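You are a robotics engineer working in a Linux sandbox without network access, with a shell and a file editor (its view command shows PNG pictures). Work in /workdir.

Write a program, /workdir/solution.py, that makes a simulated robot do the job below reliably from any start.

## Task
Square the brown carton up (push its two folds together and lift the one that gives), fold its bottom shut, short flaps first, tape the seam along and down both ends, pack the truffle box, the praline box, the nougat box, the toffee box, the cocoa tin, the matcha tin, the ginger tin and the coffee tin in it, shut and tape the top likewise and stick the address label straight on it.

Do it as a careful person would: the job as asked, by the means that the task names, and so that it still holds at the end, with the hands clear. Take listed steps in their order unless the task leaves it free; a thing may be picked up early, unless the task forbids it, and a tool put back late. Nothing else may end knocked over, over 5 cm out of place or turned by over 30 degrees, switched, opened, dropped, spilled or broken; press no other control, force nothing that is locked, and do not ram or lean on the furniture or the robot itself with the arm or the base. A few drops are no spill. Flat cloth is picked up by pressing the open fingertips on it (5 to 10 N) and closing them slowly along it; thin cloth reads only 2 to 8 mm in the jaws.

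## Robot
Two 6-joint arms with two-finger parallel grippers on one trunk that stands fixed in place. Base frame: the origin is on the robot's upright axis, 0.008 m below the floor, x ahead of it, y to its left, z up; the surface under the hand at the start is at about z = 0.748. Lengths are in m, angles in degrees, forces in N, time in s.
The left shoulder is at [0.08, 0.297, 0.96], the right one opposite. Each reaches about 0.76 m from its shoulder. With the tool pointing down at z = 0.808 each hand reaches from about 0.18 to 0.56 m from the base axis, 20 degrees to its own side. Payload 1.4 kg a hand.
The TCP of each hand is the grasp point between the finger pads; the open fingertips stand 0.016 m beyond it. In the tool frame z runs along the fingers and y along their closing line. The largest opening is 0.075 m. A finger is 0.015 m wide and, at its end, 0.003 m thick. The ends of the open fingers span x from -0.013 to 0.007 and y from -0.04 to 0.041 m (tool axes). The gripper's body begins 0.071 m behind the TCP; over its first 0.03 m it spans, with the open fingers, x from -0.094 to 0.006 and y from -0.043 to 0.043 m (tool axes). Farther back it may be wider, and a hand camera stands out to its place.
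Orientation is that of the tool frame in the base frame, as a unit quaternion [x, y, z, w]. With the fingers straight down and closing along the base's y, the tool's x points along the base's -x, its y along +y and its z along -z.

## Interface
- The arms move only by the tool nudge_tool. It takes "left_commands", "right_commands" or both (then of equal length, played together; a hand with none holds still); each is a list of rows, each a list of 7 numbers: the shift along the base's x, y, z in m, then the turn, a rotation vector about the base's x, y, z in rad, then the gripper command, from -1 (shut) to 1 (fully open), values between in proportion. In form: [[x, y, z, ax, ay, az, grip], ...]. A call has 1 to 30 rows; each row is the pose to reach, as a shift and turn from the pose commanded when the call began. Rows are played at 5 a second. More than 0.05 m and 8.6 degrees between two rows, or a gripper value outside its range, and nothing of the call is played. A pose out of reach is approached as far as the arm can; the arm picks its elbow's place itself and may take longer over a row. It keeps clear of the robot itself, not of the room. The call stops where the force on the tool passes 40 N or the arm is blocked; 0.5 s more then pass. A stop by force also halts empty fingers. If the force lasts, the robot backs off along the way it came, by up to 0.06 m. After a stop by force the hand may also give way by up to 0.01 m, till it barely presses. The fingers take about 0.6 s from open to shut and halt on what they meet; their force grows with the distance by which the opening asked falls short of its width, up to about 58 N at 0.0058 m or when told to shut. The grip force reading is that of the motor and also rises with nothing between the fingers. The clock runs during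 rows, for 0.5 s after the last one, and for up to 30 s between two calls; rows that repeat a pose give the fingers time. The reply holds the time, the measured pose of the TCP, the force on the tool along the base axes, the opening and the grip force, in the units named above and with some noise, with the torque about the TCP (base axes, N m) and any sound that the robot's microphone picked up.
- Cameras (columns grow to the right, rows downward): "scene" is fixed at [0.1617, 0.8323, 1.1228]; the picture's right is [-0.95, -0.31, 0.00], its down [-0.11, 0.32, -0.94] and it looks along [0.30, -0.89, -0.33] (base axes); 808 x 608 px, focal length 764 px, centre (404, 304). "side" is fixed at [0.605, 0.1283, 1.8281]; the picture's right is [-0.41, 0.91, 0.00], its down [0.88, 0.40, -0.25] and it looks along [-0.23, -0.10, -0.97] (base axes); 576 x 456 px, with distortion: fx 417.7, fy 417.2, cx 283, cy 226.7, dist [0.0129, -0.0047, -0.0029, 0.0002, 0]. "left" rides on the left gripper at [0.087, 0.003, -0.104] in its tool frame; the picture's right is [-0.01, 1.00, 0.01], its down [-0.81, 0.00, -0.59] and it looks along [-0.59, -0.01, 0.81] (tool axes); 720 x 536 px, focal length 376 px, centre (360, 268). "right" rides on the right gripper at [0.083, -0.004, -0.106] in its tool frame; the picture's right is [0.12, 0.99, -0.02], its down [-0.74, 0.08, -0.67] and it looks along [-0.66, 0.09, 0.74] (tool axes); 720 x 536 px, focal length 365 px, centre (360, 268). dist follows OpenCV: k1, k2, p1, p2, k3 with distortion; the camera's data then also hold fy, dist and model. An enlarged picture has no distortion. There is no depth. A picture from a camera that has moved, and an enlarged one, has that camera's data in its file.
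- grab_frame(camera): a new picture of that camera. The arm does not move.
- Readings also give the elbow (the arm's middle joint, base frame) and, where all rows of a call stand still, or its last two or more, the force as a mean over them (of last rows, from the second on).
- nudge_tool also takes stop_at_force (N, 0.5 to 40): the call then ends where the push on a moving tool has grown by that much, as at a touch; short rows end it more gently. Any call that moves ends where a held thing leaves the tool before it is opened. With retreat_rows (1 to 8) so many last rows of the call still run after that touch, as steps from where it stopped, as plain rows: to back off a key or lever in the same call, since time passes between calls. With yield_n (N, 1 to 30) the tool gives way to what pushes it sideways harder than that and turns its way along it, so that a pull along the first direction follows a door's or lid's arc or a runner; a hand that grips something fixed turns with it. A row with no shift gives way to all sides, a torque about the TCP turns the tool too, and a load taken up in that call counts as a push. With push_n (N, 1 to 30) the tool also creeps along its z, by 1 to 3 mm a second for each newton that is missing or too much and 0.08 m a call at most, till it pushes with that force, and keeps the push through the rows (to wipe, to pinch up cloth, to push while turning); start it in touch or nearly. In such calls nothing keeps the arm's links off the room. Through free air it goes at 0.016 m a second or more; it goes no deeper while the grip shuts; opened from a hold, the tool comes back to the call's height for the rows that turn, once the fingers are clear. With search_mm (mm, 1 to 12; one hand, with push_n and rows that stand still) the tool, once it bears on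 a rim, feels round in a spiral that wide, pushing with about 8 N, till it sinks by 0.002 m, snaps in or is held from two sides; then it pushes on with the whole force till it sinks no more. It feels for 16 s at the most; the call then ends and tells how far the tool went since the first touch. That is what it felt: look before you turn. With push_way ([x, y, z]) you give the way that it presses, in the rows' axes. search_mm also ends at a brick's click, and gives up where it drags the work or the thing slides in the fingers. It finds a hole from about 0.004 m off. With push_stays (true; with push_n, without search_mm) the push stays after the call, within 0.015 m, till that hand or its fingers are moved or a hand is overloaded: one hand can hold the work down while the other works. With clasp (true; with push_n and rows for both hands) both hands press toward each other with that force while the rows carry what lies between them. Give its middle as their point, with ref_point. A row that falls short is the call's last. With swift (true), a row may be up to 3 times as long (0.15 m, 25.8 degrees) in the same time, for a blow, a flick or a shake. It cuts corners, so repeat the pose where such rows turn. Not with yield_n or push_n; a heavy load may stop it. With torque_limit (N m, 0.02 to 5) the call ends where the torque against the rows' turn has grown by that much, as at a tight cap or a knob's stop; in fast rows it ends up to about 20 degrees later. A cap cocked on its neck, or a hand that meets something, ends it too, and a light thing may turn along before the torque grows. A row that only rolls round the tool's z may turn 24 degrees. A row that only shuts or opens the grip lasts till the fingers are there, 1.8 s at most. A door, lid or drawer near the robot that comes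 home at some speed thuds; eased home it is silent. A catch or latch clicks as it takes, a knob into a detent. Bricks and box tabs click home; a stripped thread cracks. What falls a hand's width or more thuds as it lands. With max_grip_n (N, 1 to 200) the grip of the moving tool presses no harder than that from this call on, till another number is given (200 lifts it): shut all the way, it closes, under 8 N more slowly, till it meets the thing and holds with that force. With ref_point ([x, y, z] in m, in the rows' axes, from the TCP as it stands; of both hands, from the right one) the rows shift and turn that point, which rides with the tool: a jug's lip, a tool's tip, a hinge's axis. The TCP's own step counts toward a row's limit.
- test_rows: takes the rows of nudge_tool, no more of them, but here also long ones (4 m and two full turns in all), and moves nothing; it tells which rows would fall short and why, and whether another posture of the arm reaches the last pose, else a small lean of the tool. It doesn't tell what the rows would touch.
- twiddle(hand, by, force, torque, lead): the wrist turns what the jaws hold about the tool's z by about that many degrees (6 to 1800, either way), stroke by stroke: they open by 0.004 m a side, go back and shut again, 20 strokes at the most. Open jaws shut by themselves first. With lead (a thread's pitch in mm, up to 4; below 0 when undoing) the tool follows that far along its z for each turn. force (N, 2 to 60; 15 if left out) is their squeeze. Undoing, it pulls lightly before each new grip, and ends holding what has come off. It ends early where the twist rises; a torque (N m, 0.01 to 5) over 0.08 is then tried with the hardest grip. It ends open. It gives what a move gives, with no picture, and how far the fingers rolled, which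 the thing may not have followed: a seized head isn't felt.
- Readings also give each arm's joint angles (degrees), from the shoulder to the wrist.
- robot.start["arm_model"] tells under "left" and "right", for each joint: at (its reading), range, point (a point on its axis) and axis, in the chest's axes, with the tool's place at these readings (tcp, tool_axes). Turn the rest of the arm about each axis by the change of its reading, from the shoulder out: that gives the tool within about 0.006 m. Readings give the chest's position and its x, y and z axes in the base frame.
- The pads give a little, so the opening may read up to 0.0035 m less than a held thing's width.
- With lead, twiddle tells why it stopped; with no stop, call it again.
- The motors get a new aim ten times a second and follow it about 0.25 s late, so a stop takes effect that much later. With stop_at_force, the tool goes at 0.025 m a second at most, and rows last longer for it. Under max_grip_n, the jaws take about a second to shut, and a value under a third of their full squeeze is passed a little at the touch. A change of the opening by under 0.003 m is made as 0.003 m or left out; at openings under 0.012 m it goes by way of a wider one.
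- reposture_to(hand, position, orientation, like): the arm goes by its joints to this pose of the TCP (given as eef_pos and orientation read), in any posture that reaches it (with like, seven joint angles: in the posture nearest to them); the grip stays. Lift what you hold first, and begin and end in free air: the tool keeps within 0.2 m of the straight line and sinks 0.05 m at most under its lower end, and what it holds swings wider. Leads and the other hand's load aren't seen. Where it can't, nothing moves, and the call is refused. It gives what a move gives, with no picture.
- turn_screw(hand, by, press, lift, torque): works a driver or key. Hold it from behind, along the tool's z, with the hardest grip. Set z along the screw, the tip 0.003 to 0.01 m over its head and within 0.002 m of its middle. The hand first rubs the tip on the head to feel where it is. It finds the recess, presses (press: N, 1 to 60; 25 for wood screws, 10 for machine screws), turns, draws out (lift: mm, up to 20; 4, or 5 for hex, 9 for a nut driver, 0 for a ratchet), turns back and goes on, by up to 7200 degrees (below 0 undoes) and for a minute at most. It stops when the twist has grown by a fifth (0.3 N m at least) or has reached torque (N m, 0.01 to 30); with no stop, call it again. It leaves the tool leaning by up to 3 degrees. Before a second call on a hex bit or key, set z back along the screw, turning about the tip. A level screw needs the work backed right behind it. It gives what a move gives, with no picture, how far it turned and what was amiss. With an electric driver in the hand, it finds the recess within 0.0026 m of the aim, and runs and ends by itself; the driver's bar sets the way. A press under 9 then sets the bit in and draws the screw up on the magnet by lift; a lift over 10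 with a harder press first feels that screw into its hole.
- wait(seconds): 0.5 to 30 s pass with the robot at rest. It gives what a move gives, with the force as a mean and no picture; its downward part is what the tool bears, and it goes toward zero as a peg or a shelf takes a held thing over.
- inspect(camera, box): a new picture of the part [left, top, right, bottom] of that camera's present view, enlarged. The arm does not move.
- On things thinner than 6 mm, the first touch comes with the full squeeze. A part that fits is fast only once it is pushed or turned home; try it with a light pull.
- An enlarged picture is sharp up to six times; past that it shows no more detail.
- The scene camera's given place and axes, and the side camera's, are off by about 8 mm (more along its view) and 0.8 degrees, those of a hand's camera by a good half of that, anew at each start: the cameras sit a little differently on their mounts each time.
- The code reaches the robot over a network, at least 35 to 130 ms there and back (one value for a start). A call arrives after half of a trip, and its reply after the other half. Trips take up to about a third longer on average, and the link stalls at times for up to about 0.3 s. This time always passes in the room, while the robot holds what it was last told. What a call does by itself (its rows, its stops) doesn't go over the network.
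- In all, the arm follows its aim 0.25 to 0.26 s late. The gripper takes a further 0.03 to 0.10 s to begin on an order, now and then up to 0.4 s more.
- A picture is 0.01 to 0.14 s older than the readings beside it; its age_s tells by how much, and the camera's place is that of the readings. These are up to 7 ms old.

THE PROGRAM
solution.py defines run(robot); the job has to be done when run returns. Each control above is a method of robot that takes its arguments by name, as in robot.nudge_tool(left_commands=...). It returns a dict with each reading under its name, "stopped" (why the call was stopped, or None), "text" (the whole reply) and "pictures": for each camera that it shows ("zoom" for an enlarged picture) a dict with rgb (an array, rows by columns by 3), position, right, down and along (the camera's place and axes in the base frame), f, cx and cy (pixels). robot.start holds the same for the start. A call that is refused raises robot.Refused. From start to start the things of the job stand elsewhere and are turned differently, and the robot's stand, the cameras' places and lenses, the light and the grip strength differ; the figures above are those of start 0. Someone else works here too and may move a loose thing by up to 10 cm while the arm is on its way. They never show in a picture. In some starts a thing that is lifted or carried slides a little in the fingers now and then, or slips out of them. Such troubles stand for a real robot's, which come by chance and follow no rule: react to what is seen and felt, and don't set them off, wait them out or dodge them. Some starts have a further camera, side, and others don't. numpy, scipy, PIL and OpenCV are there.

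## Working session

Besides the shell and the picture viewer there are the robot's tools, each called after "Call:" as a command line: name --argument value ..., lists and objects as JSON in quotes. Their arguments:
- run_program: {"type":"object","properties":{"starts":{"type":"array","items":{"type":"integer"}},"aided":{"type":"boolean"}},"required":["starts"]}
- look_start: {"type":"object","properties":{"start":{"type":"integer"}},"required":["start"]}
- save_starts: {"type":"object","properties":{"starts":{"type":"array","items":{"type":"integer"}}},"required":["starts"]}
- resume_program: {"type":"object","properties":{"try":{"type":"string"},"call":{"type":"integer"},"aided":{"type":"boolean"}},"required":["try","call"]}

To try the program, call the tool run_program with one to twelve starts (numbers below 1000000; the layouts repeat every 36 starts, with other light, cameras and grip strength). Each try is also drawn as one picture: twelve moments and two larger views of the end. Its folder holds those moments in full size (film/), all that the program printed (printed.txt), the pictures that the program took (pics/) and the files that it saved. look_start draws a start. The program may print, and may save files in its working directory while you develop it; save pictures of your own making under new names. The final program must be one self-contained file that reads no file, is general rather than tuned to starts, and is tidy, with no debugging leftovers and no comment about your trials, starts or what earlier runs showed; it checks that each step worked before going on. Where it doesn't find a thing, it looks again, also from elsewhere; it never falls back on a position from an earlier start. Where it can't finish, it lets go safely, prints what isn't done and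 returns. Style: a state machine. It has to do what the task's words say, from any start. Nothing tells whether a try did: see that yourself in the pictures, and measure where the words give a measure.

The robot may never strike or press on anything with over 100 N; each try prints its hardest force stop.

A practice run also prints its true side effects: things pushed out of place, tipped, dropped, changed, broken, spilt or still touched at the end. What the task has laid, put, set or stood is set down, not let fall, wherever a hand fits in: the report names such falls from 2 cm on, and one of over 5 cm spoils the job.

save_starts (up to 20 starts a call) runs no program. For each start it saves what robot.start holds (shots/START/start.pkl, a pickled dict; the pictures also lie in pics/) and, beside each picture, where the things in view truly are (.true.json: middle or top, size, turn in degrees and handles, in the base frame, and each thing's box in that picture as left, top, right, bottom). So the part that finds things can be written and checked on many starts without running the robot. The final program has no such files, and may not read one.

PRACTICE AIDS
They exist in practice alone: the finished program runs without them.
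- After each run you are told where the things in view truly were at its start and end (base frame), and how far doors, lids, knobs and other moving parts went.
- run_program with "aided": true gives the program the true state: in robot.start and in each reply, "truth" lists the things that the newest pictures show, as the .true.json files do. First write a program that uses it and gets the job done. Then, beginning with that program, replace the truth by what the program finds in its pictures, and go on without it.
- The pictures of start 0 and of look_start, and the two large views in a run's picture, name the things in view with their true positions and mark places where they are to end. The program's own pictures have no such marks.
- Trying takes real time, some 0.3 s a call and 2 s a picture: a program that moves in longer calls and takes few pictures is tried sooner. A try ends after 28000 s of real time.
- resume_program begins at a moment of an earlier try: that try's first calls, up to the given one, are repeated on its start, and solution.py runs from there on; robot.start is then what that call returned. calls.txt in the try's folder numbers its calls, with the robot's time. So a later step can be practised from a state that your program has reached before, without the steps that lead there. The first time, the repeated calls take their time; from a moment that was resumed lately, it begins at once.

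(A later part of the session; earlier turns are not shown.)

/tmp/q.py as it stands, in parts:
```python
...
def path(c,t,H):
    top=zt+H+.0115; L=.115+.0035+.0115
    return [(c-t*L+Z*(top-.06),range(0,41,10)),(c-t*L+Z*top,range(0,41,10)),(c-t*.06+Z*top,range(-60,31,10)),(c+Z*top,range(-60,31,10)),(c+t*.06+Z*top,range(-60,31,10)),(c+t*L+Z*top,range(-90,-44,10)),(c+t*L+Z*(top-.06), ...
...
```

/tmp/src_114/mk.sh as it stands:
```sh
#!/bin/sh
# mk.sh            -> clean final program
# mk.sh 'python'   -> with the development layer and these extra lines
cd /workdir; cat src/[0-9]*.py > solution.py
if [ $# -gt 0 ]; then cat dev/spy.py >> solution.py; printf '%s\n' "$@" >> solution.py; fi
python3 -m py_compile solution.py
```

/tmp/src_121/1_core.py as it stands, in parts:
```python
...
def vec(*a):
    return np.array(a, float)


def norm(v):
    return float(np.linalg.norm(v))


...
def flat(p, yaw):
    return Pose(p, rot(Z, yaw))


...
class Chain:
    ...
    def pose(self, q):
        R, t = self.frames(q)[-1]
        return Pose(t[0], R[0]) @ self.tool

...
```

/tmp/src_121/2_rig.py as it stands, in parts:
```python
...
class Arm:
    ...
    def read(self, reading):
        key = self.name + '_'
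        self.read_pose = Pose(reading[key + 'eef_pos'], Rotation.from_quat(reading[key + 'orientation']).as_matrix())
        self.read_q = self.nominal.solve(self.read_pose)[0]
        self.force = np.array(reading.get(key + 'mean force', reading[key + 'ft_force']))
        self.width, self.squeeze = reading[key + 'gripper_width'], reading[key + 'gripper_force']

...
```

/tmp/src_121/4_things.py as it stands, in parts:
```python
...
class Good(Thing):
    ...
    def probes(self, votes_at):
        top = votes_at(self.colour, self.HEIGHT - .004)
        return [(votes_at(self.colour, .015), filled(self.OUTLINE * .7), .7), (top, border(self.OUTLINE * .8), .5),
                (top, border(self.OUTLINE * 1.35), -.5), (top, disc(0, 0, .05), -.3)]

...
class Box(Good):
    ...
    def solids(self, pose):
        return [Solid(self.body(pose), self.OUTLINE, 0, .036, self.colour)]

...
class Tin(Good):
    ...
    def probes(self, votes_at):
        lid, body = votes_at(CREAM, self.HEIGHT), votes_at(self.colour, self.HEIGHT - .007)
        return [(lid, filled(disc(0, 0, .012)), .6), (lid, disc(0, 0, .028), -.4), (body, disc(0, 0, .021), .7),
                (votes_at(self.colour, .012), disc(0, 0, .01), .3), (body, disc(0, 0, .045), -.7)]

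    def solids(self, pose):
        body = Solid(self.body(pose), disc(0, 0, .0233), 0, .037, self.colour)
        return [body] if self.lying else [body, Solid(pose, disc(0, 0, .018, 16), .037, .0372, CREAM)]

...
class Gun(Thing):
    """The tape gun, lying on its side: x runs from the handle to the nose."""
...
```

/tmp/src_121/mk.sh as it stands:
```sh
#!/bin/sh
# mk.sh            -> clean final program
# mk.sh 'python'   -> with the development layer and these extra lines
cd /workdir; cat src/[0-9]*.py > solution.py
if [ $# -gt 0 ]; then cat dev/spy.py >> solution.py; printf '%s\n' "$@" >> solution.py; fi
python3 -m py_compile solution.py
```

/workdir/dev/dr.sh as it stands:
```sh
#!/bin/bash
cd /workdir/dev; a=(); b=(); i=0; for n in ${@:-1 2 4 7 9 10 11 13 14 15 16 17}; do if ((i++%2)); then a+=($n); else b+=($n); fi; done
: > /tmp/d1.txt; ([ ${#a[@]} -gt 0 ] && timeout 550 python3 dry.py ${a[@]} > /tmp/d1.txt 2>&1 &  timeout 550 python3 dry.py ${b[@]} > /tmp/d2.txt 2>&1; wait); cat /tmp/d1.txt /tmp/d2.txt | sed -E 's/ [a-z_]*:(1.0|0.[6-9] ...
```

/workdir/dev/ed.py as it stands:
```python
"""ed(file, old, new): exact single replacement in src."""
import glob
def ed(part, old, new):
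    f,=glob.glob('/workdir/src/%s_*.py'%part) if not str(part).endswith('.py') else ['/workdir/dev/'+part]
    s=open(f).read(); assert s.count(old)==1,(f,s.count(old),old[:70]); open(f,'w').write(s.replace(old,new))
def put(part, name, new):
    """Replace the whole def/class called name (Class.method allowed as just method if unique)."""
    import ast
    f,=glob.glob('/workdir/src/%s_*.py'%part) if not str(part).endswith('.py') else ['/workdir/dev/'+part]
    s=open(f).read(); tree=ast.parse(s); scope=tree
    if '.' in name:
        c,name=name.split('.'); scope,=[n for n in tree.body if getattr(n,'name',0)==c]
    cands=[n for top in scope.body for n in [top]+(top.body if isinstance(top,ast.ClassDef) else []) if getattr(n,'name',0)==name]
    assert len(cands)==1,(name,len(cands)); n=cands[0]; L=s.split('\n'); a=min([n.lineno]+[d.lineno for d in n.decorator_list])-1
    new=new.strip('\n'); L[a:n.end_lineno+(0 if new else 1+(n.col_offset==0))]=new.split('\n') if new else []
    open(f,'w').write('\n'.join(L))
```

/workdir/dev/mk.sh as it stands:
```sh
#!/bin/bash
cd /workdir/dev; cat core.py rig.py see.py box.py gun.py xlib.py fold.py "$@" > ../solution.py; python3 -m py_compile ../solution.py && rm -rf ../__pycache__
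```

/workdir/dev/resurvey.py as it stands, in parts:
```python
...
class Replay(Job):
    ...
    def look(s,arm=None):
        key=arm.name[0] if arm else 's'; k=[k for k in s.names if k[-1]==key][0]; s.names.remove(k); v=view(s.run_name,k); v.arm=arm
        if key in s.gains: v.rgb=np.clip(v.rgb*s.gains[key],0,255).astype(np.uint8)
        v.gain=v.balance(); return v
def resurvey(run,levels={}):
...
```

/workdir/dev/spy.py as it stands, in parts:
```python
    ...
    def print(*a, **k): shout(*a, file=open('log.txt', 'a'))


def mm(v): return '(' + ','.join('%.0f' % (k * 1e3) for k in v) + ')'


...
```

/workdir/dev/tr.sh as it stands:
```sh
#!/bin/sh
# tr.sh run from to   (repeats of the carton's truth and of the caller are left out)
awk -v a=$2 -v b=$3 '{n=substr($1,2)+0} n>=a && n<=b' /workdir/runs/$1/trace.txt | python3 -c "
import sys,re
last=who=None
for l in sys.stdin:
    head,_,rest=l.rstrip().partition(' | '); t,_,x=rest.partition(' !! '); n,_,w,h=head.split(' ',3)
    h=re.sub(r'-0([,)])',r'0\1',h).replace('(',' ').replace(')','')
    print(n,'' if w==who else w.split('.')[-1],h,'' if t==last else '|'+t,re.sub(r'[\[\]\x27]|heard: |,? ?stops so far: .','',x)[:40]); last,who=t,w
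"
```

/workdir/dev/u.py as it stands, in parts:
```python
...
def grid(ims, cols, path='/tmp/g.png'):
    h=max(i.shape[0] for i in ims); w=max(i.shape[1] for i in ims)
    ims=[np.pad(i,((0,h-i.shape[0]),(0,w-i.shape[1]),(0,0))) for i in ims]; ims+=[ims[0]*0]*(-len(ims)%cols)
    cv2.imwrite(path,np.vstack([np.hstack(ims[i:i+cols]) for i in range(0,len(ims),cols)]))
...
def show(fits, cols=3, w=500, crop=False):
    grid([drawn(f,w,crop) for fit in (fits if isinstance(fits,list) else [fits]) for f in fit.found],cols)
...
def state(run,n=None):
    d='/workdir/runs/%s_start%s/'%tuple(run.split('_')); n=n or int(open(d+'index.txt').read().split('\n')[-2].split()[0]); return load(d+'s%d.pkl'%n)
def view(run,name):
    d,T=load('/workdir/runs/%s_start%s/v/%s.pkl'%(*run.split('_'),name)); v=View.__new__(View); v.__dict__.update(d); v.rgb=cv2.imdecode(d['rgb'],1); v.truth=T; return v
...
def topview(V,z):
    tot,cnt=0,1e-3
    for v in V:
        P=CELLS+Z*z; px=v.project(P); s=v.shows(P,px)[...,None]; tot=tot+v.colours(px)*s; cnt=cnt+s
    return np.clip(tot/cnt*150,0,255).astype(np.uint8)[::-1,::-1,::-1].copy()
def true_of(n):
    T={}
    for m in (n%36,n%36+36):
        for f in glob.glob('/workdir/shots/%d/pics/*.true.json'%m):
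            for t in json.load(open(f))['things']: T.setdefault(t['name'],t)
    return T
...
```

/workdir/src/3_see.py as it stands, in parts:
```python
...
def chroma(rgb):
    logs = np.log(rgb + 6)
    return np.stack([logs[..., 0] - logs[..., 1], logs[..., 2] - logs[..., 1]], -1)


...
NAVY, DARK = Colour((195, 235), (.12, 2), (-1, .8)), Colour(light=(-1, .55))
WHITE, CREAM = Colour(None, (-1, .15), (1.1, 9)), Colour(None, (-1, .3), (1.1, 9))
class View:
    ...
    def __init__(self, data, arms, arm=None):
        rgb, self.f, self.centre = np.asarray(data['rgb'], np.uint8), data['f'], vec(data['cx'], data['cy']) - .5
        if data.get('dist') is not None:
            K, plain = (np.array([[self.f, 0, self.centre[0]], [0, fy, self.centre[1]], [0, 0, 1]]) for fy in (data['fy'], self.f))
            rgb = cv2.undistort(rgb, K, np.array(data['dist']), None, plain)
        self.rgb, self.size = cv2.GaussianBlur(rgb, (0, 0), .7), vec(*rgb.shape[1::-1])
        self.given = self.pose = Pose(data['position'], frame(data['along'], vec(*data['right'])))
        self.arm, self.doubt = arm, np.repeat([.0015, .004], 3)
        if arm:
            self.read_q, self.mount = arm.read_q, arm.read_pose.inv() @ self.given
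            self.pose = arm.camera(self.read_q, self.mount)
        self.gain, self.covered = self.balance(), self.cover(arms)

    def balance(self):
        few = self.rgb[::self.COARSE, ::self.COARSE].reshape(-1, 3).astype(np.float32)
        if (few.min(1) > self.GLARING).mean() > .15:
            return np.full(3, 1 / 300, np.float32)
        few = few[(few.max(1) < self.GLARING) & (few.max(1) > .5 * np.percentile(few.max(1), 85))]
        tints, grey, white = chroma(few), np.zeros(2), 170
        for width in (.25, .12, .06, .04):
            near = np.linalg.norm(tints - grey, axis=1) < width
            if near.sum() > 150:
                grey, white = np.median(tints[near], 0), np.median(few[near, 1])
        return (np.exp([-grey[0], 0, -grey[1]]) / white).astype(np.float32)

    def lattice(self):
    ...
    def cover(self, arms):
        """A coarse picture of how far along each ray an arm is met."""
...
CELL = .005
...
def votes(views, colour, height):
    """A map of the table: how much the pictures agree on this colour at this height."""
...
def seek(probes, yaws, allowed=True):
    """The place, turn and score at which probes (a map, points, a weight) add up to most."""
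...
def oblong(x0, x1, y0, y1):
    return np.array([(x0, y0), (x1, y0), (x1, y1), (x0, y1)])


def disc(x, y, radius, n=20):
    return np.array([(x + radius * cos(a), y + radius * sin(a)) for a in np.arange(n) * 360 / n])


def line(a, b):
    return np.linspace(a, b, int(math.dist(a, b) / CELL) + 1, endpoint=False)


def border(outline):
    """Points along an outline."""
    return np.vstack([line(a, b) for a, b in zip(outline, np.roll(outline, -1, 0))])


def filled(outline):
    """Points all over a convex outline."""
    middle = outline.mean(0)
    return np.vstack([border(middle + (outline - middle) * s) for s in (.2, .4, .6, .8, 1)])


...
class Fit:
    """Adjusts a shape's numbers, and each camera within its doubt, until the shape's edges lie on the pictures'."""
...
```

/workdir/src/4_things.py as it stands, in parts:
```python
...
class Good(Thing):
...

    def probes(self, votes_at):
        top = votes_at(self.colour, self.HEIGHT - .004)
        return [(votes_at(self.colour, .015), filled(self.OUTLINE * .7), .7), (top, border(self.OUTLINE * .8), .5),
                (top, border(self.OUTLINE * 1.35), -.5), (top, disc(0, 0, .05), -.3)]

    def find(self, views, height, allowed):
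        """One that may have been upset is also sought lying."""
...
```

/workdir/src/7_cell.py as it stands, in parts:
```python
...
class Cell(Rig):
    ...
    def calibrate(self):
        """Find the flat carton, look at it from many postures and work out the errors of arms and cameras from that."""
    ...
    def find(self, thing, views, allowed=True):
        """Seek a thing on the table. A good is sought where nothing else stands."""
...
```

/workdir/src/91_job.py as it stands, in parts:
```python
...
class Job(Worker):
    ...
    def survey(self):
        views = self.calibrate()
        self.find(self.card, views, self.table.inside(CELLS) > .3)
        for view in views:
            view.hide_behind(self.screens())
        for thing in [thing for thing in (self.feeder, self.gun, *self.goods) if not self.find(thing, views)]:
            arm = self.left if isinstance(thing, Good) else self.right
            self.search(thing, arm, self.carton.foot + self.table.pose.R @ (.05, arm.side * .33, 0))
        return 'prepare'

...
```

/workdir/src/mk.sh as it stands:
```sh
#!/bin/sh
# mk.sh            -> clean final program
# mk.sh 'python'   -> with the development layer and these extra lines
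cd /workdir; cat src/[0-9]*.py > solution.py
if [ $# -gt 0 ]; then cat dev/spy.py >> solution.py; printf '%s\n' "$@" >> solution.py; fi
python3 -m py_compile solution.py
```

```bash
cd /workdir; dev/q <<'E'
from resurvey import *
ims=[]
for run,g in (('123_404',{}),('123_403',{'r':2.4}),('123_403',{})):
    j=Replay(run,g); V=j.calibrate(); z=j.table.z; t=true_of(int(run[4:]))['address label']; c=np.rint(np.array(t['centre'][:2])/CELL).astype(int)-(20,-180)
    for m in (topview(V,z+.075)[::-1,::-1],votes(V,WHITE,z+.075),votes(V,NAVY,z+.07),votes(V,DARK,z+.07)):
        m=m[c[0]-30:c[0]+30,c[1]-30:c[1]+30][::-1,::-1]
        if m.ndim==2: m=cv2.cvtColor(np.clip(m*127+127,0,255).astype(np.uint8),cv2.COLOR_GRAY2BGR)
        ims.append(cv2.resize(m,(240,240),interpolation=0))
    P=j.feeder.probes(lambda col,h: votes(V,col,z+h))
    print(t['yaw'],[(lambda s:(mm(s[0][:2]),s[1],round(s[2],2)))(seek(P,range(int(t['yaw'])+d-10,int(t['yaw'])+d+11,5))) for d in (0,90,180,270)])
grid(ims,4)
E
```

```text
-118.0 [('(595,-445)', -108, 0.3), ('(605,-440)', -28, 1.08), ('(605,-430)', 72, 0.43), ('(590,-435)', 157, 0.45)]
-126.0 [('(1060,-885)', -116, 0.14), ('(430,-540)', -36, 0.51), ('(430,-520)', 49, 0.27), ('(415,-525)', 144, 0.18)]
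-126.0 [('(1060,-880)', -116, 0.2), ('(430,-540)', -36, 0.96), ('(430,-525)', 44, 0.37), ('(415,-525)', 144, 0.27)]
```

View /tmp/g.png

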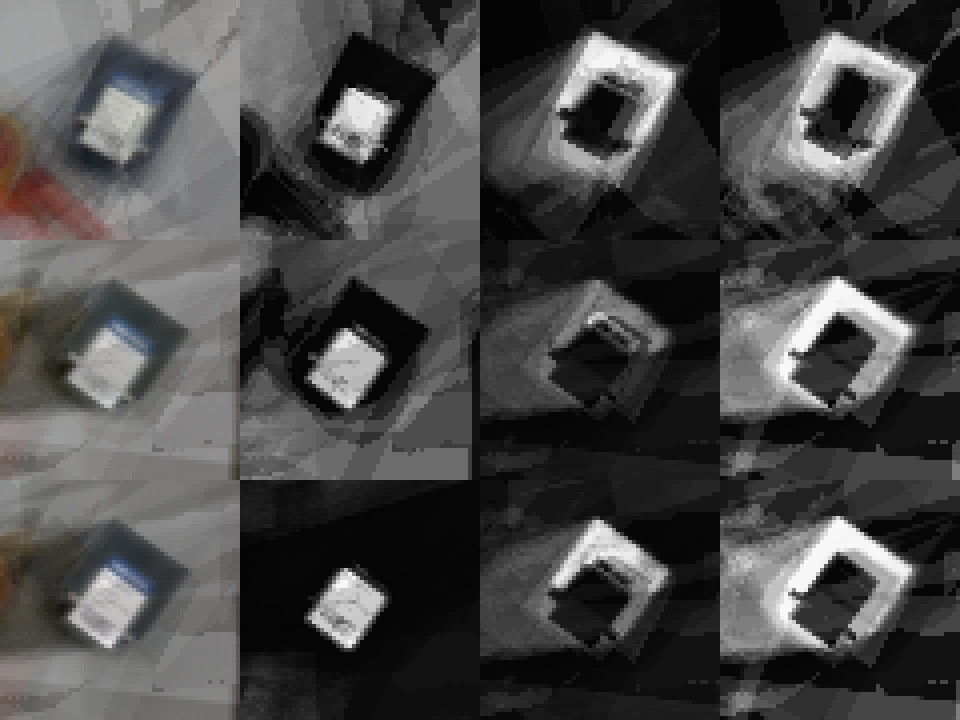

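```bash
cd /workdir; dev/q <<'E'
from ed import *
put(3,'View.balance','''    def balance(self):
        """The gain of each channel, and whether the table is off the picture's scale."""
        few = self.rgb[::self.COARSE, ::self.COARSE].reshape(-1, 3).astype(np.float32)
        glares = (few.min(1) > self.GLARING).mean() > .15
        few = few[(few.max(1) < self.GLARING) & (few.max(1) > .5 * np.percentile(few.max(1), 85))]
        tints, grey, white = chroma(few), np.zeros(2), 170
        for width in (.25, .12, .06, .04):
            near = np.linalg.norm(tints - grey, axis=1) < width
            if near.sum() > 150:
                grey, white = np.median(tints[near], 0), np.median(few[near, 1])
        return (np.exp([-grey[0], 0, -grey[1]]) / (300 if glares else white)).astype(np.float32), glares
''')
ed(3,"self.gain, self.covered = self.balance(), self.cover(arms)","(self.gain, self.glares), self.covered = self.balance(), self.cover(arms)")
put(4,'Feeder.probes','''    def probes(self, votes_at):
        white = votes_at(WHITE, self.HEIGHT)
        rim = np.vstack([line((0, .047), (.075, .047)), line((.075, .047), (.075, -.047)), line((.075, -.047), (0, -.047))])
        return [(white, filled(oblong(-.045, .025, -.028, .028)), .6), (white, border(oblong(-.06, .04, -.042, .042)), -.4),
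                *((votes_at(colour, self.HEIGHT - .005), rim, .3) for colour in (NAVY, DARK))]
''')
ed(91,"self.find(self.card, views, self","self.find(self.card, [view for view in views if not view.glares], self")
E
sed -i 's/v.gain=v.balance()/v.gain,v.glares=v.balance()/' dev/resurvey.py; src/mk.sh
cat > /tmp/t1.py <<'E'
import sys; sys.path.insert(0,'/workdir/dev')
from resurvey import *
run=sys.argv[1]
for l in ({},{'r':350},{'l':350}) if run!='123_404' else ({},): resurvey(run,l)
E
nproc; cat dev/q | head -5; for r in 404 403 405 396 397 398 399 400; do echo 123_$r; done | OMP_NUM_THREADS=1 OPENBLAS_NUM_THREADS=1 xargs -P 4 -n1 python3 /tmp/t1.py | cut -c1-220
```

```text
2
#!/bin/bash
cd /workdir/dev; cat > /tmp/last_q.py; PYTHONPATH=/workdir/dev:$PYTHONPATH python3 /tmp/last_q.py
123_404 {} table (245,585,736) 3 ['card at (721,107,736) 1', 'label feeder at (604,-439,736) -28', 'tape gun at (572,-302,736) 45', 'truffle box (1,-6) 180', 'praline box (2,-7) -0', 'nougat box (2,-7) -90', 'toffee box 
123_403 {} table (0,0,0) 0 []
123_396 {} table (0,0,0) -2 []
123_405 {} table (0,0,0) -6 []
123_403 {'r': 350} table (0,0,-0) 0 []
123_396 {'r': 350} table (-15,-5,-0) -1 []
123_405 {'r': 350} table (0,0,-0) -6 []
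123_397 {} table (0,0,0) 1 []
123_403 {'l': 350} table (-5,0,0) 0 ['NO toffee box']
123_405 {'l': 350} table (0,0,-1) -6 ['NO nougat box']
123_396 {'l': 350} table (-10,0,-1) -1 []
123_397 {'r': 350} table (0,-5,0) 1 []
123_397 {'l': 350} table (0,0,0) 1 []
123_398 {} table (0,0,0) -5 []
123_399 {} table (0,0,0) 3 []
123_400 {} table (0,0,0) 3 []
123_400 {'r': 350} table (0,0,0) 3 []
123_399 {'r': 350} table (5,-5,-1) 3 []
123_398 {'r': 350} table (0,5,0) -5 []
123_400 {'l': 350} table (0,0,0) 3 []
123_399 {'l': 350} table (0,0,-0) 3 []
123_398 {'l': 350} table (0,5,0) -5 []
```

```bash
cd /workdir; rm -rf /tmp/src_123; cp -r src /tmp/src_123; grep -n "gun" runs/123_start405/log.txt | cut -c1-160 | head; dev/tr.sh 123_start405 276 345 | cut -c1-110; sed -n 126,147p src/4_things.py
```

```text
35:tape: the tape gun was not where it had been
43:tape: the tape gun was not where it had been
111:tape: the tape gun slid in the jaws
131:= label -> return_gun #1063 1837s cpu144
132:= return_gun -> return_gun #1078 1864s cpu145
133:= return_gun -> clear_hands #1078 1864s cpu145
#276 bend l 477,-81,262 e -2,1,2 F 2,-1,4 w0 |T(415,-151,131) y-43 t90 c88 f94/88/46/-6? 
#277  l 472,-85,256 e 4,9,-5 F 1,1,14 w0 |T(414,-151,131) y-43 t90 c88 f94/88/46/-3? 
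#278  l 461,-96,256 e -1,4,-4 F -3,4,12 w0 |T(412,-153,131) y-43 t90 c88 f94/88/46/6? 
#279  l 452,-105,254 e -2,3,-2 F -2,5,12 w0 |T(412,-153,131) y-43 t90 c88 f94/88/46/15? 
#280  l 450,-114,255 e 3,2,4 F -2,6,10 w0 |T(412,-157,131) y-43 t90 c88 f94/89/46/18? 
#281  l 437,-130,245 e -4,-8,2 F -1,2,9 w0 |T(414,-158,131) y-43 t90 c88 f94/89/46/37? 
#282  l 438,-137,244 e 3,-9,11 F -2,3,5 w0 |T(416,-162,131) y-44 t90 c88 f94/89/46/39? 
#283  l 432,-143,228 e -2,-13,17 F -2,-1,7 w0 |T(418,-161,131) y-44 t90 c88 f94/89/46/54? 
#284  l 430,-137,191 e -4,-7,-6 F -2,-1,4 w0 |T(427,-144,131) y-43 t90 c88 f94/89/46/83? 
#285  l 432,-127,181 e -2,3,-3 F -2,1,6 w0 |T(429,-134,131) y-44 t90 c88 f94/90/46/90? 
#286  l 433,-127,276 e -1,3,1 F -1,1,-2 w0 |T(432,-140,131) y-44 t90 c88 f94/89/46/46? 
#287 travel l 356,56,290 e -1,-1,1 F 5,-1,2 w75 r 302,-209,293 e 1,0,-2 F 0,0,1 w75 |T(432,-140,131) y-44 t90 
#291 travel r 288,-758,71 e 2,2,1 F -2,6,0 w45 |T(432,-140,131) y-44 t90 c88 f94/89/46/46? 
#292 settle r 287,-761,70 e 1,-1,0 F 0,4,0 w45  
#294 travel r 197,-599,178 e 0,0,-2 F -1,-3,0 w75  
#298  r 141,-688,177 e 0,1,0 F -1,2,-1 w75  
#300 draw_back l 356,55,290 e 0,0,0 F 1,0,1 w75 r 141,-689,178 e 0,0,0 F 0,-1,1 w75  
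#301  l 356,70,323 e -3,1,1 F -4,-1,-2 w75  
#302  r 131,-683,241 e -1,1,-4 F 0,1,-1 w75  
#303 travel l 371,76,274 e -3,-1,0 F 2,0,0 w75 r 321,-201,294 e 2,-1,1 F 1,-1,1 w75  
#307 travel l 331,283,152 e -2,-1,2 F 2,3,0 w75  
#309  l 327,165,124 e -3,3,1 F -1,1,-1 w75  
#312  l 278,339,198 e -1,1,2 F 1,-1,1 w75  
#314  l 312,101,174 e -3,3,0 F 1,4,0 w75  
#318 travel l 372,79,272 e -2,1,-1 F 6,0,2 w75 r 320,-199,294 e 1,-1,1 F 0,0,0 w75  
#322 travel r 292,-760,76 e 1,-1,5 F 1,-6,1 w45  
#323 settle r 290,-759,70 e -1,0,-1 F 0,-3,0 w45  
#325 travel r 201,-597,180 e -1,1,-1 F 1,-3,0 w75 |T(432,-140,131) y-44 t90 c88 f94/89/46/46 
#329  r 405,-585,197 e -2,-1,1 F 1,-1,-1 w75  
#331 draw_back l 371,79,271 e -1,0,-1 F 3,0,0 w75 r 405,-585,197 e 0,0,0 F 2,0,0 w75 |T(432,-140,131) y-44 t90
#332  l 370,95,333 e -4,0,0 F -4,0,-3 w75  
#333  r 412,-569,225 e 0,0,-1 F -4,0,-1 w75  
#334 travel l 373,80,273 e -1,2,-1 F 3,1,0 w75 r 319,-201,293 e 0,-2,0 F -2,0,-2 w75  
#338 travel l 331,283,152 e -3,-1,2 F 3,2,0 w75  
#340  l 327,164,123 e -3,2,0 F 0,2,0 w75  
#342  l 278,339,198 e -1,1,2 F 3,-2,2 w75  
#344  l 312,101,175 e -3,3,0 F 0,-3,-1 w75  
    """The tape gun, lying on its side: x runs from the handle to the nose."""
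    YAWS, WIDTHS = range(-180, 180, 5), (.012, .03)
    ROLLER, ROLLER_RADIUS, BALANCE, WEIGHT = vec(.1422, -.052, .03), .0115, vec(.015, 0, .029), 4.4
    HANDLE, ROLL, HUB = oblong(-.153, -.024, -.0272, -.0078), disc(.036, .0095, .0537, 28), disc(.036, .0095, .0373, 24)
    BALLS = np.array([(*p, .029, .028) for p in disc(.038, .009, .028, 8)]
                     + [(.1422, -.052, z, .0115) for z in (.012, .029, .044)]
                     + [(x, y, z, r) for x, y, r in ((.122, -.036, .012), (.1, -.04, .014)) for z in (.014, .041)]
                     + [(x, -.0175, .027, .014) for x in np.linspace(-.141, -.03, 6)])

    def probes(self, votes_at):
        red, amber, handle = votes_at(RED, .052), votes_at(AMBER, .045), votes_at(RED, .03)
        return [(red, filled(disc(.036, .0095, .03)), .5), (amber, disc(.036, .0095, .047), .5),
                (handle, line((-.145, -.0175), (-.03, -.0175)), .7)]

    def solids(self, pose):
        return [Solid(pose, self.ROLL, .003, .052, AMBER), Solid(pose, self.HUB, .052, .0525, RED),
                Solid(pose, self.HANDLE, .0125, .043, RED), Solid(pose, oblong(.08, .154, -.064, -.02), 0, .056)]

    def blocks(self):
        return [Block(self.pose @ flat((.036, .0095, .027), yaw), (.05, .029, .027)) for yaw in (0, 60, 120)] + [
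            Block(self.pose @ Pose((.118, -.04, .027)), (.036, .024, .027)),
            Block(self.pose @ Pose((-.085, -.0175, .022)), (.069, .011, .022))]
```

```bash
cd /workdir; cat src/8_moving.py
```

```text
# ---------------------------------------------------------------- moving things about

def gap_to(points, radii, blocks):
    return min((block.distance(points) - radii).min() for block in blocks)


def zone_of(*parts, wider=0.):
    """Balls (x, y, z, radius) for the room that cartons and steps take."""
    return np.vstack([np.column_stack([part.swept[0][0], part.swept[1] - .02]) if isinstance(part, Step)
                      else np.pad(part.points(), ((0, 0), (0, 1)), constant_values=.008 + wider) for part in parts])


def between(a, b, share, lift=0.):
    """The carton part of the way from one rest to another, with its lowest edge so high over the table."""
    yaw, roll = a.pose.yaw + wrap(b.pose.yaw - a.pose.yaw) * share, 90 * (a.lying + (int(b.lying) - a.lying) * share)
    carton = a.changed(tip_at(a.middle + (b.middle - a.middle) * share, rot(Z, yaw) @ rot(X, roll), vec(0, 0, -WALL / 2)))
    return a.changed(carton.pose + Z * (a.foot[2] + lift - carton.foot[2]))


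class Mover(Cell):
    """Takes, carries and puts down the goods, the gun and the carton."""

    def __init__(self, robot):
        super().__init__(robot)
        self.gun_home, self.gun_turned, self.roller = None, False, None
        self.places, self.reserved, self.blocked = [], NOWHERE, Counter()

    def grid(self, xs, ys, step=.02):
        points = np.array([(x, y, self.table.z) for x in np.arange(*xs, step) for y in np.arange(*ys, step)])
        return points[self.table.inside(points) > 0]

    def surroundings(self):
        """What the carton and the hands have to keep clear of; the goods can be put aside."""
        return self.fixed() + (self.gun.blocks() if self.gun_turned and not self.right.held else [])

    def room_for(self, carton):
        points = carton.points()
        return min((self.table.inside(points).min() + .035) / .04, gap_to(points, 0, self.surroundings()[1:] + ROBOT) / .025, 1)

    def in_the_way(self, zone):
        return [thing for thing in self.loose() if gap_to(zone[:, :3], zone[:, 3], thing.blocks()) < .008]

    def by_distance(self, things):
        return sorted(things, key=lambda thing: norm(thing.pose.p - self.left.chain.base))

    def make_room(self, zone):
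        """Put aside whatever stands in a zone. Tells whether there was any."""
        things = self.in_the_way(zone)
        for thing in self.by_distance(things):
            if thing is self.gun:
                self.turn_gun(zone)
            else:
                self.shift_good(thing, zone)
        return bool(things)

    def grasp(self, thing, step, opening, force):
        arm = step.arm
        self.approach(step, opening=opening)
        slip = self.confirm(thing, arm)
        above, there = (aim.within(slip) for aim in step.aims)
        self.go({arm: [above, there]}, speed=.07, hold=1)
        self.settle(arm, tolerance=.002, tries=3)
        check(norm(arm.lag()) < .007, f'the hand does not get down to the {thing.name}')
        self.jaws(arm, 0, hold=5, max_grip_n=force)
        check(thing.WIDTHS[0] < arm.width < thing.WIDTHS[1], f'the {thing.name} is not in the jaws')
        arm.held, arm.grip = thing, thing.pose.inv() @ there.pose

    def lift(self, arm):
        self.back_off({arm: Z * .04 - arm.aim.pose.R[:, 2] * .015}, .06)
        check(arm.width > arm.held.WIDTHS[0], f'the {arm.held.name} slipped from the jaws')

    def lower_good(self, step):
        """Bring a good down to just over the table, and up again if it meets something before."""
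        arm, (above, end) = step.arm, step.aims
        self.approach(step)
        self.go({arm: end + Z * .007}, speed=.08, hold=1)
        if arm.lag()[2] < -.011:
            self.go({arm: above})
            self.unknown.append(Block(end.pose @ arm.grip.inv(), (.03, .03, .02)))
            raise Trouble(f'something lies where the {arm.held.name} is to go')
        self.settle(arm, tries=2)

    def lower_gun(self, step):
        """A gun that has sagged in the jaws touches early. They then ease, so that it swings back."""
        arm, (above, end) = step.arm, step.aims
        self.move(arm, above.pose, None, step.swept)
        for aim in (above, end + Z * .025, end + Z * .007):
            self.go({arm: aim}, speed=.08, hold=1)
            if arm.lag()[2] < -.006 and norm(arm.lag()) > .012:
                self.jaws(arm, 0, hold=5, max_grip_n=6)

    def release(self, arm, opening):
        thing, pose = arm.held, arm.pose @ arm.grip.inv()
        thing.pose, arm.held = flat((*pose.p[:2], self.table.z), pose.yaw), None
        self.go({arm: arm.aim.exerting(opening=opening)}, hold=3)

    def put_down(self, step, opening):
        arm = step.arm
        (self.lower_gun if arm.held is self.gun else self.lower_good)(step)
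        self.go({arm: step.aims[-1].exerting(-Z * (arm.held.WEIGHT + .8))}, speed=.03, hold=1)
        self.release(arm, opening)
        self.back_off({arm: Z * .07})

    # the goods

    def picking(self, arm, good, tilt, short=0., askew=False, least=0.):
        return picking_plan(good.square, tilt, short, askew).best(arm, good.pose, self.blocks(good), None, least)

    def take_good(self, good, step):
        askew = good.square and abs(wrap(bearing(step.aims[1].pose.R[:, 1]) - good.pose.yaw, 90)) > 5
        self.grasp(good, step, Arm.FULL if askew else .064, 10)

    def take_anyhow(self, arm, good):
        """Take a good by the best grip that this hand finds, so that it can be stood upright if that can be. Tells whether it did."""
        step = righting_plan().best(arm, good.pose, self.blocks(good), None, .2) if good.lying else Step()
        if step.merit > 0:
            self.take_good(good, step)
            arm.grip, good.lying = Good.ON_SIDE.inv() @ arm.grip, False
            return True
        grips = [(1 - abs(tilt) / 100 - short * 15, (tilt, short, not good.lying))
                 for tilt in (0, 15, 30, 40, 46, -16, -28) for short in {0, .006 * (tilt < 40)}]
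        grip = pick_best(grips, lambda grip, least: self.picking(arm, good, *grip, max(least, .15)).merit)
        if grip:
            self.take_good(good, self.picking(arm, good, *grip))
        return bool(grip)

    def drag_good(self, good):
        top = good.pose.p + Z * (2 * Good.ON_SIDE.p[2] if good.lying else Good.HEIGHT)
        step = finest(dragging_plan().best(arm, flat(top, bearing(top - arm.chain.base)), self.blocks(good)) for arm in self.arms)
        check(step.merit > 0, f'the hands cannot get at the {good.name}')
        self.approach(step, opening=0)
        arm, slip = step.arm, self.confirm(good, step.arm) @ top - top
        slip = max((slip, slip / 2, slip * 0), key=lambda slip: min(arm.reach(step.aims[1].pose + slip), 1))
        above, on, near = (aim + slip for aim in step.aims)
        self.go({arm: [above, on]}, speed=.04, hold=2)
        self.go({arm: [near, near.exerting() + Z * .03]}, speed=.03, hold=1)
        self.relocate(good, arm, good.pose + (near.pose.p - on.pose.p) * .7)

    def shift_good(self, good, zone=NOWHERE):
        """Put a good out of the way and handy for the left hand. One too far for it is passed on by the right hand, or drawn nearer."""
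        arm = next((arm for arm in self.arms if not arm.held and self.take_anyhow(arm, good)), None)
        if arm:
            self.lift(arm)
            self.set_good_aside(arm, zone if arm is self.left else NOWHERE)
        else:
            self.drag_good(good)

    def set_good_aside(self, arm, zone=NOWHERE):
        blocks, spots = self.blocks(), self.grid((.2, .66), (-.1, .75), .015)
        off = np.abs(np.linalg.norm((spots - self.left.chain.base)[:, :2], axis=1) - .35)
        free = np.min([block.distance(spots + Z * .02) for block in blocks[1:] + ROBOT], 0)
        worth = np.min([(free - .036) / .03, (self.table.inside(spots) - .035) / .02, (self.clearance(zone)(spots) - .044) / .02], 0)
        worth = np.clip(worth, 0, 1) * np.maximum(1 - (off / .14) ** 2, .25 - off)
        worth *= np.clip((self.clearance(self.reserved)(spots) - .03) / .025, .4, 1)
        plan = Plan([(arm.held.lying * abs(yaw - 180) / 30, [Aim(flat(Z * z, yaw) @ arm.grip) for z in (.05, 0)])
                     for yaw in range(0, 360, 15)], .064)
        spot = pick_best([(w, flat(spot, bearing(spot - arm.chain.base))) for w, spot in zip(worth, spots) if w > 0],
                         lambda spot, least: plan.best(arm, spot, blocks, None, least).merit)
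        check(spot, f'there is no room to put the {arm.held.name} aside')
        self.put_down(plan.best(arm, spot, blocks), min(arm.width + .018, Arm.FULL))

    def clearance(self, zone):
        """A function that tells how far points on the table are from the low part of a zone."""
        free, origin = np.ones(CELLS.shape[:2], np.uint8), CELLS[0, 0, :2]
        for x, y, _, radius in (zone[zone[:, 2] - zone[:, 3] < self.table.z + .08] - (*origin, 0, 0)) / CELL:
            cv2.circle(free, (round(y), round(x)), round(radius), 0, -1)
        far = cv2.distanceTransform(free, cv2.DIST_L2, 5) * CELL
        return lambda points: far[tuple(np.moveaxis(np.clip((points[..., :2] - origin) / CELL + .5, 0, vec(*far.shape) - 1).astype(int), -1, 0))]

    # the tape gun

    def gun_step(self, pose, reverse, cartons=()):
        return gun_plan(reverse).best(self.right, pose, self.blocks(self.gun) + [block for carton in cartons for block in carton.blocks()])

    def take_gun(self, reverse):
        step = self.gun_step(self.gun.pose, reverse)
        check(step.merit > 0, 'the hand cannot get at the tape gun')
        self.grasp(self.gun, step, .045, 200)
        self.gun_home, self.roller = self.gun_home or self.gun.pose, self.see_roller() if reverse else None
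        self.lift(self.right)

    def see_roller(self):
        """Where in the tool's frame the roller of the gripped gun is seen to be."""
        arm, view = self.right, self.look(self.right)
        hand = arm.pose
        fit = max((Fit(lambda x: self.gun.solids(hand @ twist(x) @ arm.grip.inv()), (0, 0, 0, 0, sag, 0), (.003, .001, .003, .01, .12, .01),
                       [view], (40, 28, 18, 12, 8, 5, 4, 3)) for sag in (0, -.1, .1)), key=lambda fit: fit.share)
        return twist(fit.x) @ arm.grip.inv() @ Gun.ROLLER

    def nudge_gun(self):
        """Push the gun ahead until the hand has room at its handle."""
        arm, gun = self.right, self.gun
        far = next((far for far in (.02, .03, .04, .05, .06, .08) if self.gun_step(gun.pose @ Pose(X * (far - .008)), False).merit > .3), None)
        step = nudging_plan(far).best(arm, gun.pose, self.blocks(gun)) if far else Step()
        check(step.merit > 0, 'the hand cannot get at the tape gun')
        self.approach(step, opening=0)
        slip = self.confirm(gun, arm)
        self.gun_home = self.gun_home or gun.pose
        _, behind, ahead = (aim.within(slip) for aim in step.aims)
        self.go({arm: [behind, ahead.exerting(gun.pose.R[:, 0] * 2)]}, speed=.04, hold=1)
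        self.settle(arm, tolerance=.004, tries=1)
        self.back_off({arm: Z * .06 - gun.pose.R[:, 0] * .02})
        self.relocate(gun, arm, gun.pose @ Pose(X * far))

    def gun_spot(self, zone, grips):
        """A free place for the gun in which the hand reaches it with these grips."""
        blocks, gun, choices = self.blocks(self.gun)[1:] + ROBOT, self.gun, []
        handles, needed, wanted = self.grid((.16, .6), (-.8, .1), .015), self.clearance(zone), self.clearance(self.reserved)
        for yaw in range(-180, 180, 8):
            R = rot(Z, yaw)
            places = handles - R @ vec(-.03, 0, 0)
            reach = np.min([self.right.chain.solve_all(places + R @ grip.p + Z * z, np.tile(R @ grip.R, (len(places), 1, 1)))[1]
                            for grip in map(gun_grip, grips) for z in (0, .06)], 0)
            places, reach = places[reach > 4], reach[reach > 4]
            centres = places[:, None] + gun.BALLS[:, :3] @ R.T
            free = np.min([(block.distance(centres) - gun.BALLS[:, 3]).min(1) for block in blocks], 0)
            worth = np.min([np.minimum(reach / 16, 1), (free - .004) / .02, (self.table.inside(centres[:, :15]).min(1) - .01) / .03,
                            ((needed(centres) - gun.BALLS[:, 3]).min(1) - .012) / .025], 0)
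            worth *= np.clip((wanted(centres) - gun.BALLS[:, 3]).min(1) / .025, .3, 1)
            worth *= 1 - np.linalg.norm(places - gun.pose.p, axis=1) * .4 - (places[:, 1] + .8) * .4
            choices += [(w, Pose(place, R)) for w, place in zip(worth, places) if w > 0]
        return pick_best(choices, lambda pose, _: min(self.gun_step(pose, reverse, self.places).merit for reverse in grips))

    def turn_gun(self, zone=NOWHERE):
        """Lay the gun where it can be taken either way round, or at least out of the way."""
        turned = self.gun_spot(zone, (False, True))
        spot = turned or self.gun_spot(zone, (False,))
        check(spot, 'there is no room to lay the tape gun')
        ahead, reverse = (self.gun_step(self.gun.pose, reverse).merit > .1 for reverse in (False, True))
        reverse = bool(reverse and turned and not ahead)
        if not ahead and not reverse:
            self.nudge_gun()
        self.take_gun(reverse)
        self.lay_gun(spot)
        self.gun_turned = bool(turned)

    def home_for_gun(self, carton):
        """The gun's own place, or one close by that the hand has more room at, and its merit with the carton here."""
        blocks, column = self.fixed() + carton.blocks(), [Block(flat(carton.foot, carton.pose.yaw), (LONG / 2, SHORT / 2, 1))]

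        def merit(pose, least=0.):
            balls = self.gun.balls(pose)
            room = min(gap_to(balls[:, :3], balls[:, 3], column) / .04, gap_to(balls[:, :3], balls[:, 3], blocks[1:]) / .01)
            return min(room, gun_plan(False).best(self.right, pose, blocks, None, least).merit) if room > least else 0

        pose = pick_best([(1 - norm((x, y)) * 20 - abs(turn) / 50, self.gun_home @ flat((x, y, 0), turn)) for x, y, turn in product(
            (-.01, 0, .01, .02, .03), (-.01, 0, .01), (-16, -8, 0, 8, 16))], merit, .6)
        return pose, merit(pose) if pose else 0

    def lay_gun(self, pose):
        arm = self.right
        self.put_down(Step(1, arm, [Aim(pose @ arm.grip + Z * z) for z in (.045, 0)], arm.hand()), .045)

    # the carton

    def carrying(self, carton, goal, least=0.):
        """The best pinch of a flap by which the carton gets to a goal, and the carton on that way."""
        leads = (20, 20, 20, 20, 16, 10, 0) if carton.lying else (0,) * 5
        shares = np.linspace(0, 1, len(leads))
        stages = [between(carton, goal, share, .008 * carton.lying * (0 < share < 1)) for share in shares]
        blocks, frames = self.surroundings(), [stage.pose for stage in stages[:1] + stages]
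        room = min(min(gap_to(stage.points(), 0, blocks[1:] + ROBOT) for stage in stages[1:]) / .015, 1)
        if room <= least:
            return Step(), stages
        step = finest(pinch_plan(side, round(carton.corner), leads).best(arm, frames, blocks, None, least)
                      for arm in self.arms for side in (('back',) if carton.lying else SIDES + ENDS * carton.closed)
                      if abs(carton.folds[side]) < 25)
        step.merit = min(step.merit, room)
        return step, stages

    def goal_toward(self, carton, target):
        """Where to stand the carton next: at the target if one carry gets it there, else as near as can be."""
        choices = [(1 - abs(wrap(yaw - carton.pose.yaw)) / 900, (target.foot, yaw)) for yaw in (target.pose.yaw, target.pose.yaw + 180)]
        choices += [(.45 - norm(foot - target.foot) - abs(wrap(yaw - target.pose.yaw, 180)) / 500, (foot, yaw))
                    for foot in self.grid((.28, .58), (-.2, .2), .04) for yaw in carton.pose.yaw + np.arange(-60, 61, 20)]

        def merit(choice, least):
            goal = carton.placed(*choice)
            room = self.room_for(goal)
            return room if room <= least else min(room, self.carrying(carton, goal, least)[0].merit)

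        choice = pick_best(choices, merit, .7)
        return choice and carton.placed(*choice)

    def fit_for_standing(self, carton, target, least=0.):
        """How well a lying carton can be stood up, at best right at the target."""
        goals = ((1, target.foot, target.pose.yaw), (.7, carton.foot + carton.pose.R[:, 2] * .03, carton.pose.yaw))
        return max(worth * self.carrying(carton, carton.placed(foot, yaw), least)[0].merit for worth, foot, yaw in goals)

    def sliding(self, start, goal, least=0.):
        frames = [flat(carton.foot, carton.pose.yaw) for carton in (between(start, goal, share) for share in (0, 0, 0, 0, .25, .5, .75, 1))]
        blocks = self.table.blocks(.011) + self.surroundings()[1:]
        shape = round(start.corner), start.lying, start.closed, *(round(fold / 45) * 45 for fold in start.folds.values())
        if start.collapsed:
            pairs = [[pressing_plan(arm.side, middle) for arm in self.arms] for middle in (0, -.09, .09)]
        else:
            pairs = [[sliding_plan(arm.side, arm.side * across, *shape) for arm in self.arms] for across in ((0,) if start.lying else (1, -1))]
        return max(([plan.best(arm, frames, blocks, None, least) for plan, arm in zip(pair, self.arms)] for pair in pairs),
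                   key=lambda steps: min(step.merit for step in steps))

    def sliding_goal(self, start, fitness, scope=1, wish=None):
        """A fit place to which both hands can slide the carton, as near as can be to its start or to a wish."""
        wish = wish or start

        def merit(choice, least):
            goal = start.placed(*choice, start.lying)
            value = self.room_for(goal)
            if value > least:
                value = min(value, fitness(goal, least))
            return min(value, *(step.merit * 1.5 for step in self.sliding(start, goal, least / 1.5))) if value > least else value

        choice = pick_best([(1 - (norm(foot - wish.foot) * 2 + abs(turn) / 150) / scope, (foot, wish.pose.yaw + turn))
                            for foot in self.grid((.34, .56), (-.16, .2), .03 * scope) for turn in range(-30 * scope, 16, 15)], merit, .6)
        check(choice, 'there is no room to slide the carton to')
        return start.placed(*choice, start.lying)

    def next_rest(self, carton, target, care=1.):
        """Where the carton goes next on its way to a target, and the steps and stages of that move."""
        if carton.lying and self.fit_for_standing(carton, target) < .4 * care:
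            goal = self.sliding_goal(carton, lambda goal, least: self.fit_for_standing(goal, target, least / .75) * .75)
            return goal, self.sliding(carton, goal), [between(carton, goal, share) for share in (.3, .6, 1)]
        goal = self.goal_toward(carton, target)
        check(goal, 'the hands cannot carry the carton from where it is')
        step, stages = self.carrying(carton, goal)
        return goal, [step], stages[1:]

    def slide(self, goal):
        """Take the carton between both hands and slide it over the table."""
        steps = self.sliding(self.carton, goal)
        check(min(step.merit for step in steps) > 0, 'the hands cannot slide the carton')
        self.make_room(zone_of(*steps, goal, between(self.carton, goal, .5)))
        self.approach(*steps, opening=0 if goal.lying else .04)
        self.confirm_carton()
        self.carton, self.likely = goal, [self.carton]
        self.go({step.arm: step.aims[1:4] for step in steps}, speed=.04, hold=1)
        self.go({step.arm: step.aims[4:] for step in steps}, speed=.05, spin=15, hold=1)
        if goal.collapsed:
            return self.back_off(dict.fromkeys(self.arms, Z * .035))
        inward = {arm: unit(arm.aim.force * (1, 1, 0)) for arm in self.arms}
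        for _ in range(0 if goal.lying else 2):
            give = np.mean([arm.lag() @ inward[arm] for arm in self.arms])
            for arm in self.arms:
                arm.urge((arm.lag() - inward[arm] * give) * (.8, .8, 0))
            self.play({arm: [arm.aim] * 2 for arm in self.arms})
        self.back_off({arm: Z * .01 - inward[arm] * (.025 if goal.lying else .035) for arm in self.arms})

    def pinch(self, *steps):
        self.approach(*steps, opening=.045)
        self.confirm_carton()
        self.go({step.arm: step.aims[1] for step in steps}, speed=.06, hold=1)
        self.settle(*(step.arm for step in steps), tolerance=.003)
        for arm in (step.arm for step in steps):
            if self.carton.lying:
                self.nip(arm, arm.aim + Z * .045 * norm(arm.aim.pose.R[:2, 1]))
            else:
                self.jaws(arm, 0, hold=4, max_grip_n=200)
            check(arm.width < .008, 'the flap is not in the jaws')

    def unpinch(self, *arms):
        self.go({arm: arm.aim.exerting(opening=.035) for arm in arms}, hold=3)
        self.back_off({arm: Z * .03 - arm.aim.pose.R[:, 2] * .03 for arm in arms}, .06)

    def carry_toward(self, target, care):
        """Take the carton by a flap and stand it at the target, or else bring it nearer to that."""
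        goal, steps, stages = self.next_rest(self.carton, target, care)
        if goal.lying:
            return self.slide(goal)
        step, = steps
        self.make_room(zone_of(step, *stages))
        self.pinch(step)
        self.carton, self.likely = goal.facing(target.pose.yaw), [self.carton]
        stopped = self.go({step.arm: step.aims[2:]}, speed=.07, spin=20, hold=2)
        self.settle(step.arm, tolerance=.004, tries=1)
        self.unpinch(step.arm)
        check(not stopped, f'the carton was not carried all the way: {stopped}')
```

```bash
cd /workdir; grep -n "^[23][0-9][0-9] " runs/123_start405/index.txt | tr '\n' ' '; dev/q <<'E'
from u import *
job=state('123_405',299); F=[]
for k in ('293r','324r'):
    v=view('123_405',k); g=job.gun
    fit=Fit(lambda x: g.solids(flat(x[:3], x[3])), [*g.pose.p, g.pose.yaw], (.01, .01, .0015, g.TURN), [v], step=6); F.append(fit); print(k,mm(g.pose.p),g.pose.yaw,mm(fit.x[:3]),fit.x[3],fit.share,fit.count)
show(F,2,700)
print(state('123_405',290).gun.pose.p)
E
```

```text
11:214 363.50 0.3825 0.0707 12:231 388.60 0.3673 0.0906 13:245 409.80 0.3654 0.0936 14:267 442.50 0.3620 0.0900 15:290 473.80 0.3596 0.0607 16:290 473.80 0.3596 0.0607 17:299 493.80 0.3595 0.0607 18:302 500.80 0.3593 0.0753 19:316 525.30 0.2977 0.0906 20:321 536.00 0.3763 0.0902 21:321 536.00 0.3763 0.0902 22:330 557.80 0.3765 0.0900 23:333 564.80 0.3755 0.1075 24:346 590.40 0.2973 0.0911 25:351 600.90 0.3748 0.0912 26:351 600.90 0.3748 0.0912 293r (328,-733,751) 12.732523963769866 (327,-732,752) 12.6827609746429 0.2908307352236339 61.07445439696312
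324r (328,-733,751) 12.732523963769866 (327,-732,752) 12.643246322141058 0.3091524825474926 66.15863126516342
[ 0.324 -0.734  0.75 ]
```

View /tmp/g.png

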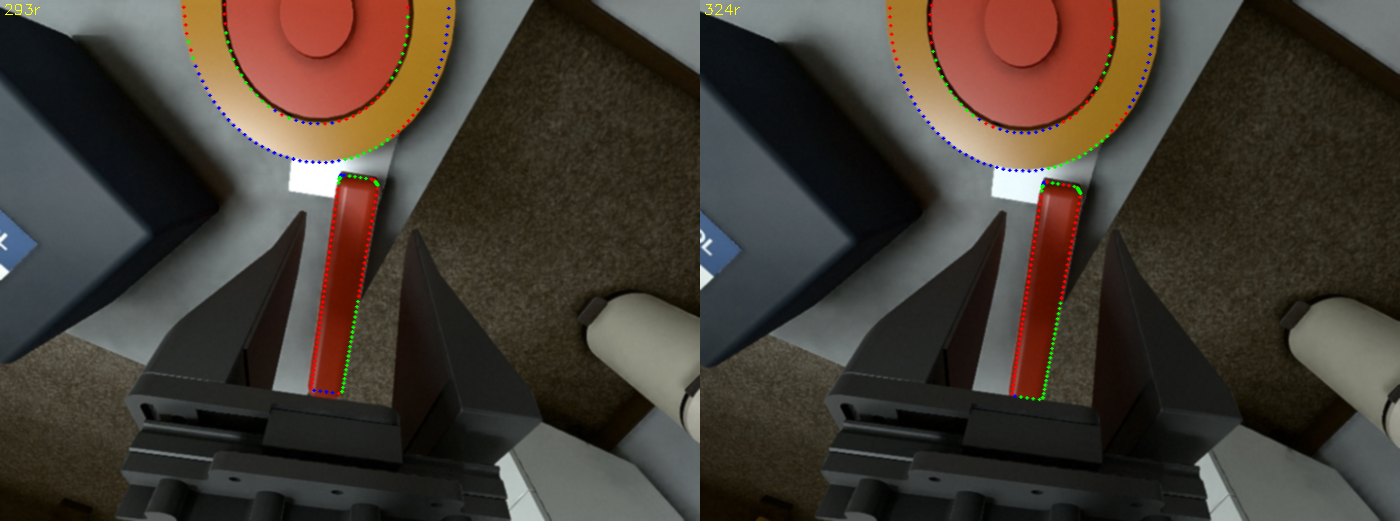

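```bash
cd /workdir; dev/q <<'E'
from u import *
import re
C=[]
for f in sorted(glob.glob('/workdir/runs/12[13]_start*/trace.txt')):
    run=f.split('/')[-2].replace('_start','_'); L=open(f).read().split('\n'); idx=[int(l.split()[0]) for l in open(f[:-9]+'index.txt')]
    for i,l in enumerate(L):
        if re.match(r'#\d+ \S+ take_gun\.grasp',l) and 'take_gun.grasp' not in L[i-1]:
            n=int(l.split()[0][1:])-1
            if not os.path.exists(f[:-9]+'v/%dr.pkl'%n): continue
            job=state(run,max(k for k in idx if k<=n)); C.append((run,n,view(run,'%dr'%n),job.gun.pose))
print(len(C))
g=Gun('g')
def shares(shift=(0,0,0)):
    return np.array([Fit(lambda x: g.solids(flat(x[:3], x[3])), [*(p@vec(*shift)), p.yaw], (.01, .01, .0015, g.TURN), [v], step=6).share for _,_,v,p in C])
P=(0,5,25,50,75,100)
print('now',np.percentile(shares(),P).round(2))
for d,r,h in ((.0007,0,0),(.0007,.0005,0),(.0007,0,-.0006),(.0012,0,-.0006)):
    Gun.HANDLE=oblong(-.153,-.024,-.0272-d,-.0078+d); Gun.ROLL=disc(.036,.0095,.0537+r,28); Gun.HUB=disc(.036,.0095,.0373+h,24)
    print(d,r,h,np.percentile(shares(),P).round(2))
E
```

```text
94
now [0.06 0.38 0.51 0.57 0.61 0.88]
0.0007 0 0 [0.16 0.52 0.61 0.69 0.77 0.85]
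0.0007 0.0005 0 [0.11 0.5  0.62 0.68 0.77 0.87]
0.0007 0 -0.0006 [0.15 0.52 0.6  0.66 0.76 0.86]
0.0012 0 -0.0006 [0.06 0.5  0.54 0.62 0.68 0.83]
```

```bash
cd /workdir; dev/q <<'E'
from ed import *
ed(4,"oblong(-.153, -.024, -.0272, -.0078)","oblong(-.153, -.024, -.0279, -.0071)")
E
src/mk.sh; python3 -c "import ast;ast.parse(open('/workdir/solution.py').read())"; python3 -m pyflakes solution.py 2>&1 | head -5; grep -c "Spy\|pickle" solution.py; dev/dr.sh 13 | cut -c1-100; rm -rf /tmp/src_124; cp -r src /tmp/src_124
```

```text
python3.13: No module named pyflakes
0
13 ok cpu 31 sim 1661 g g g GUN1(.43,-.65,20) prepare:.5/11s C(.48,-.13,-43) g g g D g gather:.0 S(.
```

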